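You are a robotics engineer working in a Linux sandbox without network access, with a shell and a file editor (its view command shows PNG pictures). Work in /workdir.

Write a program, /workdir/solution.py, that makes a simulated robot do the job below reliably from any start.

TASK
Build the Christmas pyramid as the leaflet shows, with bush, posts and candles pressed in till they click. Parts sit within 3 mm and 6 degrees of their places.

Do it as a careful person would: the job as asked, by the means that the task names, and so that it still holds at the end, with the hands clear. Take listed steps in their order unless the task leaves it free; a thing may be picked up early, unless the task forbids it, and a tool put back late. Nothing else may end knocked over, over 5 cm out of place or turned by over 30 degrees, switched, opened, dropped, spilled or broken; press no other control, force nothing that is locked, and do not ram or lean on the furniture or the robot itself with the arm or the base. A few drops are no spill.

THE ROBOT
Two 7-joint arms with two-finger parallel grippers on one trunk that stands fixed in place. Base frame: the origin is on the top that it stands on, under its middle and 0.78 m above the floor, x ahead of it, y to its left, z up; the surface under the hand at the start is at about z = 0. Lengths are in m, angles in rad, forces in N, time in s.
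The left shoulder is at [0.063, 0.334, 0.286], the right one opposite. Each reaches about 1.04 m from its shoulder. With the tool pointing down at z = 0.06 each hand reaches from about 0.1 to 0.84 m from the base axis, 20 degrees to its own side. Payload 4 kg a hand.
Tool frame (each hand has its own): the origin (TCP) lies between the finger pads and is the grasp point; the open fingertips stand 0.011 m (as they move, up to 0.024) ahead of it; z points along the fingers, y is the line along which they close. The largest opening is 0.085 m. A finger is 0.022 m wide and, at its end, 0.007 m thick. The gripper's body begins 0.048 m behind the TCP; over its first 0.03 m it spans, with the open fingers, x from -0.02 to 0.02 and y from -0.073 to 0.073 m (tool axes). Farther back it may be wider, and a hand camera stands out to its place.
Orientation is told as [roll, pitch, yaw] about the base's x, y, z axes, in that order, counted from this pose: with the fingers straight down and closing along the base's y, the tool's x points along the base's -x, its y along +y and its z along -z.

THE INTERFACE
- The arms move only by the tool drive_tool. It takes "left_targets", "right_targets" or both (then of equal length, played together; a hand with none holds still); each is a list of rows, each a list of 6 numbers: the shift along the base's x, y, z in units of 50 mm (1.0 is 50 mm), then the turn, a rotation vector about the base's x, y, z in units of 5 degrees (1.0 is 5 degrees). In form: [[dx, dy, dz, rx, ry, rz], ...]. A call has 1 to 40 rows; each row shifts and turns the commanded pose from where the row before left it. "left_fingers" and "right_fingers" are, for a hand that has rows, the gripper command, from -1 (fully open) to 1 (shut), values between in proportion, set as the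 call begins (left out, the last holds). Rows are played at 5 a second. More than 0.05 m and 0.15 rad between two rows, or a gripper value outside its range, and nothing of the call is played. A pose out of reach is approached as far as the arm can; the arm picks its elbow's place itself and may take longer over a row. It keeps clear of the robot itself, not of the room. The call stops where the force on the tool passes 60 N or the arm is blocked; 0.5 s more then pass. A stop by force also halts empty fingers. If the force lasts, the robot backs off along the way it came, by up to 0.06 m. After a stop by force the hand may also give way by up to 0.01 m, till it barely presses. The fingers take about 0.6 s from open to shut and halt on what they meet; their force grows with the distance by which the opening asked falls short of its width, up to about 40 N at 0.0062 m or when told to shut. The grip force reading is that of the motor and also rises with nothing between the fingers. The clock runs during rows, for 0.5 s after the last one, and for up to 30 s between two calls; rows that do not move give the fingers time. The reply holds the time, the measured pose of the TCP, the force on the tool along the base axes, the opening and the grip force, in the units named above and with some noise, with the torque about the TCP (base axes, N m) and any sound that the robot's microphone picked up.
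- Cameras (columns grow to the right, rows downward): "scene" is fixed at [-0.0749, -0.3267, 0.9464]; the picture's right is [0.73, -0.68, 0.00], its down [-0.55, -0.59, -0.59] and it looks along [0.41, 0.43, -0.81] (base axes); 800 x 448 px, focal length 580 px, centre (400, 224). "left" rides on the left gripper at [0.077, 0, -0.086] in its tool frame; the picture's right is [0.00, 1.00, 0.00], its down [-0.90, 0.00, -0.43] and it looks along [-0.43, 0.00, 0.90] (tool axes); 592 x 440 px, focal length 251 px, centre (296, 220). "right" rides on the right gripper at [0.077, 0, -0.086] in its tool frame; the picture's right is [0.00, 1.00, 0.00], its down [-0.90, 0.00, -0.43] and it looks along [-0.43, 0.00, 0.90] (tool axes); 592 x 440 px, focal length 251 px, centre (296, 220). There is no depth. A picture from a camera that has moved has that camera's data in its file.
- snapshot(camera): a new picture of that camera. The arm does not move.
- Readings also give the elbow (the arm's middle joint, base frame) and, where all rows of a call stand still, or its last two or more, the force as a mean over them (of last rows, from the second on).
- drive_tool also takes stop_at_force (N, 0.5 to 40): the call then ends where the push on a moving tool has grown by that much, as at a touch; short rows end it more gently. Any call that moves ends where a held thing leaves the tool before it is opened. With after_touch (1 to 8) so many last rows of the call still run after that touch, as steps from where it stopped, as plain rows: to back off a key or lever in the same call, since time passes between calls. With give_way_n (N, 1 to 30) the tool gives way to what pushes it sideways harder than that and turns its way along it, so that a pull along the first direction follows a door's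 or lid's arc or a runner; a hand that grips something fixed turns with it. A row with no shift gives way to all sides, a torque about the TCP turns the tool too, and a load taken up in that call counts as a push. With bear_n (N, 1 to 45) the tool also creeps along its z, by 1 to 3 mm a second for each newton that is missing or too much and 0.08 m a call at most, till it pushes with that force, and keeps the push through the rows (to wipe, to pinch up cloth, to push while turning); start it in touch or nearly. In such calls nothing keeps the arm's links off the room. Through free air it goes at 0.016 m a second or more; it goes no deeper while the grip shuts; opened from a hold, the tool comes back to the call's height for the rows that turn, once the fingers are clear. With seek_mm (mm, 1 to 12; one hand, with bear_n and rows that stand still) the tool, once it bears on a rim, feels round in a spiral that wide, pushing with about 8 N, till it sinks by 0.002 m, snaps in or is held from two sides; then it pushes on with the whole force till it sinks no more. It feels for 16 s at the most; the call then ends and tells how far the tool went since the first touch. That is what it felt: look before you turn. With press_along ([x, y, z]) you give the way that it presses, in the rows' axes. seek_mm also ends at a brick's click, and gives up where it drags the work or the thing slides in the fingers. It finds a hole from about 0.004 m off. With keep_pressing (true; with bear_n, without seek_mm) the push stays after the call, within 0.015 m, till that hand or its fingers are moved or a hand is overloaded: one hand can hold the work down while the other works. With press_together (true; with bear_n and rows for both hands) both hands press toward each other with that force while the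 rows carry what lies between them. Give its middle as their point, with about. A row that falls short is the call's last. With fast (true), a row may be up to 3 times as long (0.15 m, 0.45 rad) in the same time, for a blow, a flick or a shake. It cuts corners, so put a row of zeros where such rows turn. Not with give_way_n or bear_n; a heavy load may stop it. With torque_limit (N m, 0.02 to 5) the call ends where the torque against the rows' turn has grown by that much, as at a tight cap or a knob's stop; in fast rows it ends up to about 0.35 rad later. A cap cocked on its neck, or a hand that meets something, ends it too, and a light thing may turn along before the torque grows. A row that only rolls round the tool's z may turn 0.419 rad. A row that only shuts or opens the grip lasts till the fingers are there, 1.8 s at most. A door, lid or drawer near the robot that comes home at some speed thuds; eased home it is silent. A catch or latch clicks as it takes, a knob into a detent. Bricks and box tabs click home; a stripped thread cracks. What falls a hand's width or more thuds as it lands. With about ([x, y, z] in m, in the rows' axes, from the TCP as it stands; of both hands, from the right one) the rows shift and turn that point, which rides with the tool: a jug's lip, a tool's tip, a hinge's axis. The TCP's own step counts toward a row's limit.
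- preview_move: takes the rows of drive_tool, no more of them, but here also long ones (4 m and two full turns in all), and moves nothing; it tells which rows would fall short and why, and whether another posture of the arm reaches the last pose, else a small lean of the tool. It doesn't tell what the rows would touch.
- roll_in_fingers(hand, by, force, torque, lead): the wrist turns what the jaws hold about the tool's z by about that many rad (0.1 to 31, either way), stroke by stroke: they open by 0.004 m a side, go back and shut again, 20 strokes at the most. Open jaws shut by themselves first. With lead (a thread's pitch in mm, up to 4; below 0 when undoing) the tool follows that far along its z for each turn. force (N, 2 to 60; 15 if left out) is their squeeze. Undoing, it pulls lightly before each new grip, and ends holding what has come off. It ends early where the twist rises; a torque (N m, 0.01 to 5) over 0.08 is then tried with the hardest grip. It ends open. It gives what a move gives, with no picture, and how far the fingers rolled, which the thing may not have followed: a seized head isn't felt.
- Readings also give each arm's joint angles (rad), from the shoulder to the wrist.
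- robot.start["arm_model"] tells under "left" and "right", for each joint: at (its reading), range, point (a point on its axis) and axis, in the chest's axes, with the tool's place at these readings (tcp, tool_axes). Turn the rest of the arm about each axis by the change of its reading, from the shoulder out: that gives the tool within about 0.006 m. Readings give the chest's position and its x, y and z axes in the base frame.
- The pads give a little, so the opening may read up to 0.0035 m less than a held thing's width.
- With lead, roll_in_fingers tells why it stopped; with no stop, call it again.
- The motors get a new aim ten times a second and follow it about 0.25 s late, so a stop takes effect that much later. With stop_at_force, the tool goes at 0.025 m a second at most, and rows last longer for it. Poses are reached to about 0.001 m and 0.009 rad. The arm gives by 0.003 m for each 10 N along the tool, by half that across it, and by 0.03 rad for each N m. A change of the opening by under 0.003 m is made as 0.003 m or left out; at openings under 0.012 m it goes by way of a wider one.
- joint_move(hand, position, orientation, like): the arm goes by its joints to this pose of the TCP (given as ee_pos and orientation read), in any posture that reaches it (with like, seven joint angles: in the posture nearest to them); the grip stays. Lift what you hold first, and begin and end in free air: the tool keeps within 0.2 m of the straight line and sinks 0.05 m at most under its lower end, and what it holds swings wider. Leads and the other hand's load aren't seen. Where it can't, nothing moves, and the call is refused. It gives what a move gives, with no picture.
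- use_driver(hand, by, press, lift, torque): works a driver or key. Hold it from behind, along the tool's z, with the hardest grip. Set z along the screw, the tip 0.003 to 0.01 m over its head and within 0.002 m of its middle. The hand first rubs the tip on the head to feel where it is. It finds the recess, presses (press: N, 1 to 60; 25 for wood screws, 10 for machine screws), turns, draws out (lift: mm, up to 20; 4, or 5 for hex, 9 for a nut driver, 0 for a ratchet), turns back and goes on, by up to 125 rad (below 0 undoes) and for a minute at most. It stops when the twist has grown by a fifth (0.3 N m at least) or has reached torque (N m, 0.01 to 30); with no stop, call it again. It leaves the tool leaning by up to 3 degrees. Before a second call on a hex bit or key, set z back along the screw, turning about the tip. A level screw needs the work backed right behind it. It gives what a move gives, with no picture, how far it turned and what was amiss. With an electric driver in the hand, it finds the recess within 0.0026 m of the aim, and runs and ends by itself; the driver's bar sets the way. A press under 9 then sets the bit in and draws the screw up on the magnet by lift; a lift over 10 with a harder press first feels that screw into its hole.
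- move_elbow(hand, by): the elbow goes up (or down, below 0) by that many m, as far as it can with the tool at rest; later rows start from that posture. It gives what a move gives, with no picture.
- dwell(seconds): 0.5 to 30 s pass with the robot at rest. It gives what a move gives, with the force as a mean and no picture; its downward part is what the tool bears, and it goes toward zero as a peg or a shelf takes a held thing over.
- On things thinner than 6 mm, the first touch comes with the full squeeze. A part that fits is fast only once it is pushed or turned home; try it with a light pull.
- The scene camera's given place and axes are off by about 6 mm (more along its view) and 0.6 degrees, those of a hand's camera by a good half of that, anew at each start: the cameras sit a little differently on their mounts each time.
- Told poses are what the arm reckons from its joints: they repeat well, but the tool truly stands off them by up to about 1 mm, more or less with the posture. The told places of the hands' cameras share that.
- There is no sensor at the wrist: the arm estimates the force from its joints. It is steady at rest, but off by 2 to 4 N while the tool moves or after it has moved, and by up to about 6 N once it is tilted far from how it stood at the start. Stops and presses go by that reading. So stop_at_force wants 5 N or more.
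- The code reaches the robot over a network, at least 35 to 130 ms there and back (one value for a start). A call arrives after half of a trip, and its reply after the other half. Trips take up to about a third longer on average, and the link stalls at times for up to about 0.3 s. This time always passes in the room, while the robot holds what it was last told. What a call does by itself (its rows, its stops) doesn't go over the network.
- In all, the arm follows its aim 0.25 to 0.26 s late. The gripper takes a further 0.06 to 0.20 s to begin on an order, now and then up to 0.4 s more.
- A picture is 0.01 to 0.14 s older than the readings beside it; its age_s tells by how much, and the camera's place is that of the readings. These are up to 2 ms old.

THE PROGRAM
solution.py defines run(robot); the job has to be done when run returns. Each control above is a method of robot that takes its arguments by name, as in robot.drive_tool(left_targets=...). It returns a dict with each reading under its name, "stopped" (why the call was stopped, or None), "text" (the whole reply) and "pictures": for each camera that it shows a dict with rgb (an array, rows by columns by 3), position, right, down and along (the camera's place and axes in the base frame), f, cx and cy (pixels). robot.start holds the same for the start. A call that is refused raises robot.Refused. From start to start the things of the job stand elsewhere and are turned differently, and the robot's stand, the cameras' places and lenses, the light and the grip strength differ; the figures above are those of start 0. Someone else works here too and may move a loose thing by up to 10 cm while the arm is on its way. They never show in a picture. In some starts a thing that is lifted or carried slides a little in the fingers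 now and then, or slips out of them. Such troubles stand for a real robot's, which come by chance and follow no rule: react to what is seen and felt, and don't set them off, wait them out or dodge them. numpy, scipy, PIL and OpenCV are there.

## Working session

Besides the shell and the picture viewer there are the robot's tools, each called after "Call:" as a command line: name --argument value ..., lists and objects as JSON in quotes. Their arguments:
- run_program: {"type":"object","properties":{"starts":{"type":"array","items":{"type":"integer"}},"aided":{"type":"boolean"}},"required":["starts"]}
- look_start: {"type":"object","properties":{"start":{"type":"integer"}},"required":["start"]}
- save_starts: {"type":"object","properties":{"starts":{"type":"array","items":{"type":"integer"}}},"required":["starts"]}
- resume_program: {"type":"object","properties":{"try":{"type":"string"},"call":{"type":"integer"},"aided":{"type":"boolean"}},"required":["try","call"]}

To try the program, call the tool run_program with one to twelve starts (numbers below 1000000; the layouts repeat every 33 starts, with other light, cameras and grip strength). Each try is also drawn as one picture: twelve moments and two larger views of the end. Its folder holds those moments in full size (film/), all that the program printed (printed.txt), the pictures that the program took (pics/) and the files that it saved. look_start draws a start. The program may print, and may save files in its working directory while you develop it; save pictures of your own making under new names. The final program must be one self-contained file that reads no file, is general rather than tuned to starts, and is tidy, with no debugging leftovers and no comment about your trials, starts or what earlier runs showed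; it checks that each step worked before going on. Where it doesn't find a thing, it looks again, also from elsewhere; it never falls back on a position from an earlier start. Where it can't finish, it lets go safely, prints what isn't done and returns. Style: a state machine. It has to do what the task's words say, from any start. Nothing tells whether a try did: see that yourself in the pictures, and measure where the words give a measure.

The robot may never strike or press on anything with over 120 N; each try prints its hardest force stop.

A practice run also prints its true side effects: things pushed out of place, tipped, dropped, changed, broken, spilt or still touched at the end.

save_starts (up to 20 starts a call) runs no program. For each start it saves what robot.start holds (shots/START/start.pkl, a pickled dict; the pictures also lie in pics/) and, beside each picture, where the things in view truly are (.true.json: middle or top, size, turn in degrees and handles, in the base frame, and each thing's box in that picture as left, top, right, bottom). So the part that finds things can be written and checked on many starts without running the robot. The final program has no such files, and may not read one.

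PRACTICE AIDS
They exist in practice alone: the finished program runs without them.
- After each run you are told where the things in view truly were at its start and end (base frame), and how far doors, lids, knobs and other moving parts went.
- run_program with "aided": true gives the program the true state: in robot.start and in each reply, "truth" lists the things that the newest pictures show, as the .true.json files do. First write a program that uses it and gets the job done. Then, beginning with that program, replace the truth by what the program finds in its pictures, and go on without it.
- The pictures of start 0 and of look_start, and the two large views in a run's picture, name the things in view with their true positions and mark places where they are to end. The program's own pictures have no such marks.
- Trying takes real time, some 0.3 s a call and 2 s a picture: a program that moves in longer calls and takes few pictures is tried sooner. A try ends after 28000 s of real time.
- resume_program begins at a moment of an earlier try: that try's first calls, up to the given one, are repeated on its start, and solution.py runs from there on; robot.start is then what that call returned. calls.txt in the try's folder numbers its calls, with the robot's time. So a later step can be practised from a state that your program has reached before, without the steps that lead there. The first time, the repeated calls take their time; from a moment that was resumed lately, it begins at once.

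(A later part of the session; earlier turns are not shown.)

```bash
cd /workdir && ls && wc -l src/*.py && cat build.sh && cat dev/drops.py
```

```text
build.sh
data
dev
ev.sh
lg.sh
m.py
mont.py
o
pics
runs
shots
solution.py
src
start0
tab.py
v
   127 src/10_geometry.py
   104 src/20_arm.py
   168 src/30_shapes.py
    85 src/40_parts.py
    56 src/45_gripper.py
   209 src/50_vision.py
    28 src/55_calibrate.py
   253 src/58_search.py
   186 src/60_hand.py
   392 src/65_world.py
   475 src/70_plan.py
   224 src/75_measure.py
   601 src/80_job.py
  2908 total
#!/bin/bash
# build.sh            final program
# build.sh dev [stop after N fitted parts [extra.py]]     (resume finds its checkpoint by itself)
cd /workdir
if [ "$1" = dev ]; then
  cat src/*.py dev/harness.py $3 > solution.py
  echo "STOP=${2:-99}" >> solution.py
else cat src/*.py | grep -v '#dev$' > solution.py; fi
python3 -c "import ast;ast.parse(open('solution.py').read())" && wc -l solution.py

# practice only: let parts fall on the way, to try the recovery
import random
DROP = dict(p=dict(bush=.25, spindle=.2, turntable=.1, spruce=.1, post=.1, beam=.15, candle=.08, hub=.3, vane=.35), done=set(), armed=None, rng=random.Random(), kinds=None)
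def let_fall(hand):
    part = hand.load; DROP['armed'] = None
    log('DROP', part.kind.name, eul(hand.held))
    hand.link.call('drive_tool', **{hand.name + '_targets': [[0] * 6] * 3, hand.name + '_fingers': 1 - 2 * (hand.opening + 0.012) / WIDEST})
    hand.shut()
_mj = Hand.move_joints
def move_joints(self, goal, joints, splits=3):
    if self.load and DROP['armed'] is self.load:
        DROP['armed'] = None
        share = DROP['rng'].random() * 0.95
        if share > 0.08:
            q = self.joints + share * (joints - self.joints); _mj(self, self.arm.forward(q)[2], q)
        let_fall(self)
    return _mj(self, goal, joints, splits)
Hand.move_joints = move_joints
_grasp = Job.on_grasp
def on_grasp(self):
    state = _grasp(self); k = self.part.kind.name; n = sum(bool(t.parent) for t in self.world.things)
    if n not in DROP['done'] and DROP['rng'].random() < DROP['p'][k]: DROP['armed'] = self.part
    DROP['done'].add(n)
    return state
Job.on_grasp = on_grasp
# go on with the other steps where one cannot be done
SKIP = set()
NEEDS = {BUSH: (SPINDLE, TURNTABLE, SPRUCE, BEAM, HUB, VANE), SPINDLE: (TURNTABLE, SPRUCE, BEAM, HUB, VANE), TURNTABLE: (SPRUCE,), POST: (BEAM,), HUB: (VANE,)}
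_undone, _missing, _finish = Job.undone, World.missing, Job.on_finish
Job.undone = lambda self: [k for k in _undone(self) if k not in SKIP]
World.missing = lambda self, kind: 0 if kind in SKIP else _missing(self, kind)
def on_finish(self):
    left = self.undone()
    if left and not self.quitting and self.world.mat and not self.hand.load:
        log('SKIP', left[0].name); builtins.print('skipped', left[0].name); SKIP.update((left[0], *NEEDS.get(left[0], ()))); self.searches = 0
        return State.CHOOSE
    return _finish(self)
Job.on_finish = on_finish
```

```bash
cd /workdir && cat src/70_plan.py
```

```text
# ---------------------------------------------------------------- the leaflet's steps, and ways to grip

@dataclass
class Step:
    kind: Kind
    parent: Kind
    seats: list         # poses in the parent's frame
    depth: float        # the way from the first touch to the seat
    clicks: bool = False
    droop: float = 0.0  # by which the part sags in its seat once it is let go

    def resting(self, parent, number):
        return parent.place @ self.seats[number] @ pose(rotation=turn(Y * self.droop))


def seat(x, y, z, yaw=0.0):
    return pose(np.array([x, y, z]) * MM, turn(Z * yaw))


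SHOULDER, TIP = 152.5 * MM, 176 * MM    # heights on the spindle
STEPS = {step.kind: step for step in (
    Step(BUSH, FOOT, [seat(0, 0, 20)], 8 * MM, clicks=True),
    Step(SPINDLE, FOOT, [seat(0, 0, 23)], 20 * MM),
    Step(TURNTABLE, SPINDLE, [seat(0, 0, 25, math.pi)], 151 * MM),
    Step(SPRUCE, TURNTABLE, [seat(*at, 6) for at in SPRUCE_RINGS], 6 * MM),
    Step(POST, FOOT, [seat(*at, 20) for at in POST_SOCKETS], 10 * MM, clicks=True),
    Step(BEAM, FOOT, [seat(0, 0, 152, math.pi / 2)], 47 * MM),
    Step(CANDLE, FOOT, [seat(*at, 20) for at in CANDLE_CUPS], 11 * MM, clicks=True),
    Step(HUB, SPINDLE, [pose(SHOULDER * Z)], TIP - SHOULDER),
    Step(VANE, HUB, [shifted(frame, 6 * MM * Z) for frame in VANE_SOCKETS], 12 * MM, droop=4.7 * DEG))}
THREADED = (TURNTABLE, BEAM, HUB)   # these go over the spindle


@dataclass(eq=False)
class Grasp:
    tool: np.ndarray    # in the part's frame
    point: np.ndarray
    width: float
    cost: float
    firm: bool = True   # good enough to fit the part with, not only to move it
    turns_into: object = None

    @property
    def held(self):
        """The grasp as it is once the fingers have shut."""
        return self.turns_into or self


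def pinch(point, width, reach, pitches, cost=0.0, yaws=(0,), roll=0, firm=True):
    """Grasps on a point of a part, with the fingertips `reach` mm beyond it."""
    point, grasps = np.array(point) * MM, []
    for yaw, pitch in itertools.product(yaws, pitches):
        rotation = turn(X * roll * DEG) @ tool_turn(yaw * DEG, pitch * DEG)
        tool = pose(point + (reach * MM - fingertip(width * MM)) * rotation[:, 2], rotation)
        grasps.append(Grasp(tool, point, width * MM, cost + abs(pitch) / 30, firm))
    return grasps


def righting(roll, reach, cost, over=False):
    """Grasps that meet a fallen vane's stem aslant; it rolls square in the fingers, and its blade rises a little."""
    point, pitches, square = (17.5 if over else 14, 0, 18.5), SLANTS[:7], 180 * over
    return [replace(aslant, turns_into=held) for yaw, way in ((0, 1), (180, -1)) for aslant, held in zip(
        pinch(point, 13, reach, pitches, cost, (yaw,), square + roll, firm=False),
        pinch(point, 7.9, reach, np.add(pitches, way * roll / 8), cost, (yaw,), square, firm=not over))]


def by_blade(*tilts):
    """Grasps on the edges of a vane's blade, which may stand tilted between the fingers or be upside down."""
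    return [grasp for (x, width), tilt in itertools.product(((35, 28), (60, 36), (85, 42)), tilts)
            for grasp in pinch((x, 0, 19.3), width, 2.5 + width / 3 * abs(math.sin(tilt * DEG)), SLANTS,
                               1.5 + x / 100 + 8 * abs(math.sin(tilt * DEG)), (0, 180), 30 + tilt, firm=False)]


def pokes(place, point, pitches):
    """Ways to set the shut fingertips on a point in the room, as grasps on a thing in this pose."""
    grasps, back = [], inverse(place)
    for yaw, pitch in itertools.product(steps(16, 1) * 2 * math.pi, pitches):
        rotation = tool_turn(yaw, pitch * DEG)
        tool = pose(point - rotation @ (-11 * MM * np.sign(pitch), 0, fingertip(0)), rotation)
        grasps.append(Grasp(back @ tool, carry(back, point), 0.0, abs(pitch) / 15))
    return grasps


def blade_edges(place):
    """The lower and the higher edge of a vane's blade, near its end."""
    return sorted(carry(place @ BLADE_FRAME, MM * np.array([(80, 20, 0), (80, -20, 0)])), key=lambda point: point[2])


SLANTS = (0, 12, -12, 25, -25, 40, -40, 55, -55)
STEEP = (48, -48, 55, -55, 62, -62)     # for raising a part that lies
ACROSS = (90, -90, 70, -70, 110, -110)  # for moving it as it lies
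UNDER = (125, -125, 135, -135)          # for a part that lies upside down


def along(*spots):
    """Grasps for moving a slim part as it lies, each at a height on it and with its width there."""
    return [grasp for rank, (height, width) in enumerate(spots)
            for grasp in pinch((0, 0, height), width, 4, ACROSS[:2], 0.3 * rank, firm=False)
            + pinch((0, 0, height), width, 1.5, ACROSS, 0.3 * rank + 0.5, firm=False)]


def endwise(length, *offsets):
    """Grasps on the two ends of a short part that lies, with the fingers set off to the side by so many mm."""
    return [grasp for offset, reach in itertools.product(offsets, (3, -3))
            for grasp in pinch((offset, 0, length / 2), length, reach, (0,), 1.5, roll=90, firm=False)]


def by_rim(radius, *spots):
    """Grasps on the two faces of a disc, each at a bearing from its -y axis and with the disc's thickness there."""
    return [grasp for (bearing, width), (yaw, way) in itertools.product(spots, ((0, 1), (180, -1)))
            for grasp in pinch(turn(Z * bearing * DEG) @ (0, -radius, width / 2), width, 8, (way * bearing,), 1.0,
                               (yaw,), roll=90, firm=False)]


GRASPS = {
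    BUSH: pinch((0, 0, 17), 19.8, 6, (0,))
    + pinch((0, 0, 19), 19.8, 3, SLANTS[1:5], 0.5)
    + pinch((0, 0, 12.5), 19.8, 0.5, STEEP, firm=False)
    + pinch((0, 0, 10.5), 19.8, 0.5, UNDER, firm=False)
    + along((11.5, 19.8), (3, 19.8), (20, 19.8))
    + endwise(23, 0, 8, -8),
    SPINDLE: pinch((0, 0, 120), 7.6, 15, SLANTS)
    + pinch((0, 0, 75), 7.6, -1.5, STEEP, 1.0)
    + along((70, 7.6), (42, 7.6), (105, 7.6), (12, 7.6), (143, 7.6)),
    TURNTABLE: pinch((0, 0, 21), 20, 4, (50, 58, -42), yaws=(0, 60))
    + pinch((0, 0, 20), 20, 9, (0,), yaws=(0, 30, 60, 90))
    + by_rim(45, (-45, 12), (-30, 12), (-15, 12), (12, 6), (30, 6), (48, 6)),
    SPRUCE: pinch((0, 0, 26), 22.4, 7, SLANTS)
    + pinch((0, 0, 26), 22.4, 2.5, STEEP, 1.0)
    + along((21, 24), (32, 22.4), (8, 25), (-1, 16.8)),
    POST: pinch((0, 0, 100), 16, 15, (0,))
    + pinch((0, 0, 105), 16, 8, SLANTS[1:], 0.5)
    + pinch((0, 0, 100), 16, 0, STEEP, 1.0)
    + pinch((0, 0, 70), 15, 0, STEEP, 2.0)
    + along((72, 15), (48, 15.5), (96, 15.5), (20, 17), (122, 17)),
    BEAM: pinch((0, 0, 7), 26, 4, (0,))
    + pinch((0, 0, 7), 26, 1.5, (0, 12, -12), 0.5)
    + pinch((30, 0, 7), 26, 4, (0,), 0.8, (0, 180))
    + pinch((0, 0, 9), 26, 1.5, (25, -25), 0.5)
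    + [grasp for x, pitch in itertools.product((0, 45, 70), SLANTS)
       for grasp in pinch((x, 0, 5.5 + abs(pitch) / 6.5), 26, 1.5, (pitch,), 1.0, (0, 180), firm=False)],
    CANDLE: pinch((0, 0, 45), 13.6, 15, (0,))
    + pinch((0, 0, 48), 13.6, 6, SLANTS[1:], 0.7)
    + pinch((0, 0, 42), 13.6, -1.5, STEEP, 1.0)
    + along((33, 13.6), (56, 13.6), (8, 13.6)),
    HUB: pinch((0, 0, 28), 17.2, 7, (0,), yaws=(0, 30))
    + pinch((0, 0, 30), 17.2, 4, SLANTS[1:5], 0.7)
    + pinch((0, 0, 29), 17.2, 4, STEEP[:2], 1.0, (0, 30), firm=False)
    + pinch((0, 0, 3), 58, 5, ACROSS[:1] + UNDER[:1], 1.0, (0, 15, 30, 45), firm=False),
    VANE: pinch((14, 0, 18.5), 7.9, 4, SLANTS[:5], 0, (0, 180))
    + pinch((14, 0, 18.5), 7.9, 1.5, SLANTS[:7], 0.5, (0, 180))
    + righting(18, 4, 0.6) + righting(32, 4, 0.8) + righting(32, 2, 1.2) + righting(44, 2.5, 2.0)
    + [grasp for roll, reach in itertools.product((17, 31, 44), (4, 1))
       for grasp in righting(roll, reach, 2.5 - reach / 4, over=True)]
    + by_blade(0, 180, 169, 191)
    + [grasp for roll, width in ((70, 12.6), (87, 11.4), (-92, 11.4))
       for grasp in pinch((17, 0, 18.5), width, 2.5, SLANTS[:7], 2.0, (0, 180), roll, firm=False)]
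    + pinch((0, 0, 0), 10, 2, ACROSS, 0.5, (90, 270), firm=False)
    + pinch((0, 0, 5), 7.8, 1.5, UNDER + (145, -145), 0, (0, 180), firm=False)
    + pinch((0, 0, 4), 7.8, 4, (180,), -4, (0, 180), firm=False),
}


# ---------------------------------------------------------------- choosing a hand, a grasp and where they go

BACK = 0.05         # how far from a part a hand comes in and draws off
AWKWARD = 12.0      # the cost of a wrist that is bent backward and would straighten as the hand rises


@dataclass(eq=False)
class Site:
    """A place where a thing is or could be put."""
    thing: Thing
    place: np.ndarray
    rise: float = 0.025     # how far straight up the hand has to be free
    seat: int = None
    cost: float = 0.0
    steady: bool = True     # it stays as it is put there
    drop: float = 0.0       # how far over its place it may be let go
    aside: np.ndarray = field(default_factory=lambda: 0 * Z)    # the shift that has to come before the rise


@dataclass(order=True)
class Stance:
    """One way for a hand to stand at a site; its opening and its way off are set once it has been judged."""
    cost: float
    site: Site = field(compare=False)
    place: np.ndarray = field(compare=False)
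    tool: np.ndarray = field(compare=False)
    opening: float = field(compare=False, default=None)
    away: np.ndarray = field(compare=False, default=None)


@dataclass
class Plan:
    hand: Hand
    grasp: Grasp
    take: Stance
    put: Stance


def likenesses(kind, place):
    """The poses that look like this one; of a round part that lies, the first has its x axis downward."""
    if not kind.folds and place[2, 2] < 0.9:
        place = place @ pose(rotation=turn(Z * math.atan2(-place[2, 1], -place[2, 0])))
    return [place @ spin for spin in kind.turns()]


class Stances:
    """The stances for one hand and grasp, cheapest first, each judged only when its turn comes."""

    def __init__(self, planner, hand, grasp, sites):
        self.planner, self.world, self.hand, self.grasp, self.sites = planner, planner.world, hand, grasp, sites
        self.queue = None

    @property
    def bound(self):
        return 0.0 if self.queue is None else self.queue[0].cost if self.queue else math.inf

    @property
    def best(self):
        return self.queue[0] if self.queue and self.queue[0].away is not None else None

    def advance(self):
        if self.queue is None:
            self.queue = sorted(self.reachable())
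            return
        stance = heapq.heappop(self.queue)
        choice = min(self.ways_in(stance), key=lambda way: way[0], default=None)
        if choice:
            stance.cost, stance.opening, stance.away = stance.cost + choice[0], *choice[1:]
            heapq.heappush(self.queue, stance)

    def prune(self):
        """Drops the stances at sites that are no longer wanted."""
        if self.queue:
            self.queue = sorted(stance for stance in self.queue if stance.site in self.sites)

    def cheapest(self):
        while self.bound < math.inf and not self.best:
            self.advance()
        return self.best

    def reachable(self):
        jaws = jaws_shape(half_mm(self.grasp.width))
        for site in self.sites:
            for place in likenesses(site.thing.kind, site.place) if self.grasp.width else [site.place]:
                tool = place @ self.grasp.tool
                if tool[2, 2] > -0.35 or -self.hand.side * tool[1, 3] > 0.22:
                    continue
                if self.grasp.turns_into and lean_of(place) < 20 * DEG:
                    continue
                height = self.world.height(jaws, tool)
                if height + site.drop < 1.2 * MM:
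                    continue
                tool = shifted(tool, np.clip(3 * MM - height, 0, site.drop) * Z)
                joints, cost = self.hand.arm.best(tool)
                if cost < 8:
                    if abs(joints[4]) > 1.6 and self.hand.arm.glide(joints, shifted(tool, 0.22 * Z)) is None:
                        cost += AWKWARD
                    cost += site.cost + 0.1 * abs(joints - self.hand.joints).max() + 0.8 * (1 + tool[2, 2])
                    cost += self.planner.distrust(self.hand, tool) + 300 * np.clip(1.2 * MM - height, 0, None)
                    yield Stance(cost, site, place, tool)

    def room(self, stance, opening, offsets):
        shape, least = hand_shape(half_mm(opening)), math.inf
        for offset in offsets:
            tool = shifted(stance.tool, offset)
            least = min(least, self.world.clearance(shape, tool, self.hand.other.parked_links, stance.site.thing))
            if least < 1.5 * MM or self.world.height(shape, tool) < 1.2 * MM:
                return 0.0
        return least

    def clears_part(self, stance, opening, away):
        shape, part = hand_shape(half_mm(opening)), [(stance.site.thing.kind.shape, stance.place)]
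        tools = (shifted(stance.tool, d * away) for d in (0, 0.006, 0.013, 0.022, 0.035))
        return all(nearness(shape, tool, part) > 0.8 * MM for tool in tools)

    def ways_in(self, stance):
        """The openings and directions that have room at a stance, each with what its nearness to things costs."""
        tool, arm, rise, aside = stance.tool, self.hand.arm, stance.site.rise, stance.site.aside
        way_out = [length * unit(aside) for length in np.arange(0, np.linalg.norm(aside), 0.015)]
        way_out += [aside + up * Z for up in (0, rise, *np.arange(0.012, rise, 0.025), rise + 0.03)]
        least = self.room(stance, self.grasp.width, way_out)
        joints = arm.best(tool)[0]
        if not least or self.world.forearm_room(self.hand, joints) < 0.01:
            return
        if any(arm.glide(joints, shifted(tool, by)) is None for by in (-BACK * tool[:3, 2], aside + (rise + 0.05) * Z)):
            return
        other_arm = self.hand.other.parked_links
        robot = min(self.world.robot_room(hand_shape(20), shifted(tool, up * Z), other_arm) for up in (0, 0.1))
        if robot < 4 * MM:
            return
        for slack in (8 * MM, 5 * MM, 3 * MM) if self.grasp.width else (0.0,):
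            opening = self.grasp.width + 2 * slack
            for away in (Z, -tool[:3, 2]) if tool[2, 2] > -0.99 else (-tool[:3, 2],):
                room = min(least, self.room(stance, opening, [d * away for d in (0, 0.015, 0.03, BACK)]))
                if room and self.clears_part(stance, opening, away):
                    cost = 3 * max(0.0, 1 - room / 0.012) ** 2 + 1.5 * max(0.0, 1 - robot / 0.05)
                    yield cost + 60 * (8 * MM - slack), opening, away
                    if room >= min(least, 0.008):
                        return


class Planner:
    """Finds ways to move parts; it grows wary of stances that went wrong."""

    def __init__(self, world):
        self.world, self.failures = world, []
        self.jams = 0   # how often a vane did not roll upright in the fingers

    def distrust(self, hand, tool):
        return 2.0 * sum(other is hand and bool(np.less(gap(tool, failed), (0.025, 0.35)).all())
                         for other, failed in self.failures)

    def seats(self, thing):
        """The free seats for a part; those that keep a rotor balanced cost less."""
        step = STEPS[thing.kind]
        taken = [t.seat for t in self.world.fitted(thing.kind)]
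        sites = [Site(thing, self.world.first(step.parent).place @ place, step.depth + 0.01, number)
                 for number, place in enumerate(step.seats) if number not in taken]
        for site in sites if step.parent is HUB else ():
            site.cost = 0.7 * np.linalg.norm(sum(step.seats[number][:3, 0] for number in [site.seat, *taken]))
        return sites

    def spare_sites(self, thing, attitudes=None):
        """Free places on the mat at which a part can be set down to be gripped anew."""
        world, kind = self.world, thing.kind
        slab, place = world.mat
        half = slab.solids[0].outline.max(0) - 0.04
        spots = carry(place, list(itertools.product(*(np.arange(-h, h, 0.02) for h in half[:2]), [0])))
        room, sites = world.openness(spots, thing), []
        for _ in range(5):
            spot, cost = spots[room.argmax()], 10 * (0.12 - room.max())
            room[np.linalg.norm(spots - spot, axis=1) < 0.08] = -1
            for rank, (roll, pitch) in enumerate(kind.spares if attitudes is None else attitudes):
                folds = kind.folds if (roll, pitch) == (0, 0) else 1
                for yaw in steps(8, 1) * 2 * math.pi / folds if folds else (0,):
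                    lying = laid(kind.shape, rest_turn(yaw, roll, pitch), spot)
                    if nearness(kind.shape, lying, world.bodies(thing)) > 0.012:
                        sites.append(Site(thing, lying, cost=cost + 2 * rank + 2 * max(0.0, lying[0, 2]),
                                          steady=(roll, pitch) in kind.rests, drop=5 * MM))
        return sites

    def plans(self, takes, puts, active, limit, grasps=None):
        """For each of the sites to put a part at, the cheapest plan that brings it there; the cheapest first."""
        to_seat, puts = any(site.seat is not None for site in puts), list(puts)
        grasps = grasps or [grasp for grasp in GRASPS[takes[0].thing.kind] if grasp.held.firm or not to_seat]
        ways = [(grasp.cost + 0.7 * (hand is not active) + self.jams * bool(grasp.turns_into),
                 Stances(self, hand, grasp, takes), Stances(self, hand, grasp.held if to_seat else grasp, puts))
                for grasp in grasps for hand in self.world.hands]
        while puts:
            cost, take, put = min(((c + t.bound + p.bound, t, p) for c, t, p in ways), key=lambda way: way[0])
            if cost > limit:
                return
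            if take.best and put.best:
                log('cost', cost, take.best.cost, put.best.cost, detail=True)  #dev
                yield Plan(take.hand, take.grasp, take.best, put.best)
                puts.remove(put.best.site)
                for _, _, stances in ways:
                    stances.prune()
            else:
                (take if not take.best and (put.best or take.bound <= put.bound) else put).advance()

    def fit(self, takes, active):
        """The cheapest plan that takes a part straight to a seat."""
        return next(self.plans(takes, self.seats(takes[0].thing), active, 12.0), None)

    def set_down(self, take, active, spare, then=None):
        """A plan that sets a part down at one of some sites, other than its own, from which there is a way on."""
        marks = np.array([0 * Z, take.thing.kind.shape.middle])
        spare = [site for site in spare if abs(carry(site.place, marks) - carry(take.place, marks)).max() > 0.012]
        plans = itertools.islice(self.plans([take], spare, active, 20.0), 10)
        return next((plan for plan in plans if not then or then(replace(plan.put.site, drop=0.0), plan.hand)), None)

    def regrip(self, take, active):
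        return self.set_down(take, active, self.spare_sites(take.thing), lambda site, hand: self.fit([site], hand))

    def right(self, take, active):
        """A plan that leaves an overturned part more nearly the right way up."""
        kind = take.thing.kind
        better = [a for a in kind.spares + kind.tips if lean_of(rest_turn(0, *a)) < lean_of(take.place) - 30 * DEG]
        return self.set_down(take, active, self.spare_sites(take.thing, better))

    def flatten(self, take, active):
        """A plan that presses on the raised edge of a fallen vane's blade, if that has room to come down."""
        low, high = blade_edges(take.place)
        if take.thing.kind is not VANE or not 35 * DEG < lean_of(take.place) < 100 * DEG or high[2] - low[2] < 6 * MM:
            return None
        landing = low + math.dist(low, high) * unit(level(high - low)) + 5 * MM * Z
        landing = landing + np.outer((-0.035, -0.015, 0.01), take.place[:3, 0])
        if distances(landing, self.world.bodies(take.thing)).min() < 9 * MM:
            return None
        if max(self.world.floor(point, VANE) for point in landing) > low[2] + 5 * MM:
            return None
        return self.poke(Site(take.thing, take.place), high + 8 * MM * Z, (0, 20, 35), active)

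    def swivel(self, take, active):
        """A plan that moves an overturned part, as it lies, to where it can be flattened or righted."""
        up = likenesses(take.thing.kind, take.place)[0][2, :3]
        rest = max(take.thing.kind.rests, key=lambda attitude: rest_turn(0, *attitude)[2] @ up)
        return self.set_down(take, active, self.spare_sites(take.thing, [rest]),
                             lambda site, hand: self.flatten(site, hand) or self.right(site, hand))

    def make_room(self, take, active):
        """A plan that takes away a loose part which keeps the hands from this one."""
        world, thing, everything = self.world, take.thing, self.world.things

        def ways(without):
            world.things = [t for t in everything if t not in without]
            count = sum(bool(self.stance(hand, grasp, [take])) for grasp in GRASPS[thing.kind] for hand in world.hands)
            world.things = everything
            return count

        near = sorted((t for t in everything if t.kind in STEPS and not t.parent and t is not thing),
                      key=lambda t: nearness(thing.kind.shape, thing.place, [t.body], 0.2))[:3]
        at_present = ways(())
        for blockers in (*itertools.combinations(near, 1), *itertools.combinations(near, 2), near):
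            for blocker in blockers if ways(blockers) > at_present else ():
                aside = [s for s in self.spare_sites(blocker) if math.dist(s.place[:3, 3], thing.middle) > 0.15]
                plan = self.set_down(self.site_of(blocker), active, aside)
                if plan:
                    return plan
        return None

    def shoves(self, thing):
        """Shifts that bring a part toward more room, each with its merit and a point for the fingertips to start at:
        behind the part, or on top of one that rolls."""
        world, skin = self.world, carry(thing.place, thing.kind.shape.skin)
        spots = carry(thing.place, np.unique([g.point.round(2) for g in GRASPS[thing.kind] if g.width < 0.03], axis=0))
        heights = [skin[np.linalg.norm(level(skin - spot), axis=1) < 0.01, 2].max(initial=0) for spot in spots]
        at_present = world.openness(spots, thing).mean()
        for shifts in world.slideways(thing):
            gains = [world.openness(spots + shift, thing).mean() - at_present for shift in shifts]
            way = unit(shifts[0])
            for k, (spot, top) in itertools.product({np.argmax(gains[:n]) for n in (4, 8, 16)}, zip(spots, heights)):
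                low = max(top - 9 * MM, world.floor(spot, thing.kind) + 2.5 * MM)
                lane = skin[(skin[:, 2] > low + 2 * MM) & (abs(np.cross(skin - spot, way)[:, 2]) < 13 * MM)]
                merit = min(gains[k], 0.03) - 0.3 * abs(np.cross(spot - skin.mean(0), way)[2])
                if gains[k] > 4 * MM and len(lane):
                    behind = spot + (((lane - spot) @ way).min() - 16 * MM) * way
                    yield merit, shifts[k] + 7 * MM * way, level(behind) + low * Z
                    if not thing.kind.folds and abs(way @ thing.place[:3, 2]) < 0.5 and k < 4:
                        yield merit, shifts[k], level(spot) + (top + 3 * MM) * Z

    def shove(self, things, active):
        """A plan that pushes one of these parts out of a corner with shut fingertips, in a way not yet tried."""
        tried = [carry(tool, fingertip(0) * Z) for _, tool in self.failures]
        choices = sorted(((merit - 0.02 * sum(math.dist(point, other) < 0.02 for other in tried), thing, shift, point)
                          for thing in things for merit, shift, point in self.shoves(thing)), key=lambda c: -c[0])
        obstacles = self.world.zones + self.world.bodies(*things)
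        plans = (self.poke(Site(thing, thing.place, 0.01, aside=shift), point, (0, 15, -15, 30, -30, 50), active)
                 for _, thing, shift, point in choices
                 if distances(np.linspace(point, point + shift, 20) + 4 * MM * Z, obstacles).min() > 7 * MM)
        return next(filter(None, itertools.islice(plans, 30)), None)

    def site_of(self, thing):
        aside = self.world.way_aside(thing)
        return Site(thing, thing.place, self.world.way_out(thing, aside), aside=aside)

    def next_move(self, things, active):
        """A plan that fits one of these loose parts, or else brings that nearer."""
        takes = [self.site_of(thing) for thing in things]
        ways = self.flatten, self.regrip, self.right, self.swivel, self.make_room
        detours = (way(take, active) for way in ways for take in takes)
        return self.fit(takes, active) or next(filter(None, detours), None)

    def poke(self, site, point, pitches, active):
        """A plan that brings shut fingertips to a point over a thing."""
        return next(self.plans([site], [site], active, 20.0, pokes(site.place, point, pitches)), None)

    def stance(self, hand, grasp, sites):
        return Stances(self, hand, grasp, sites).cheapest()
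```

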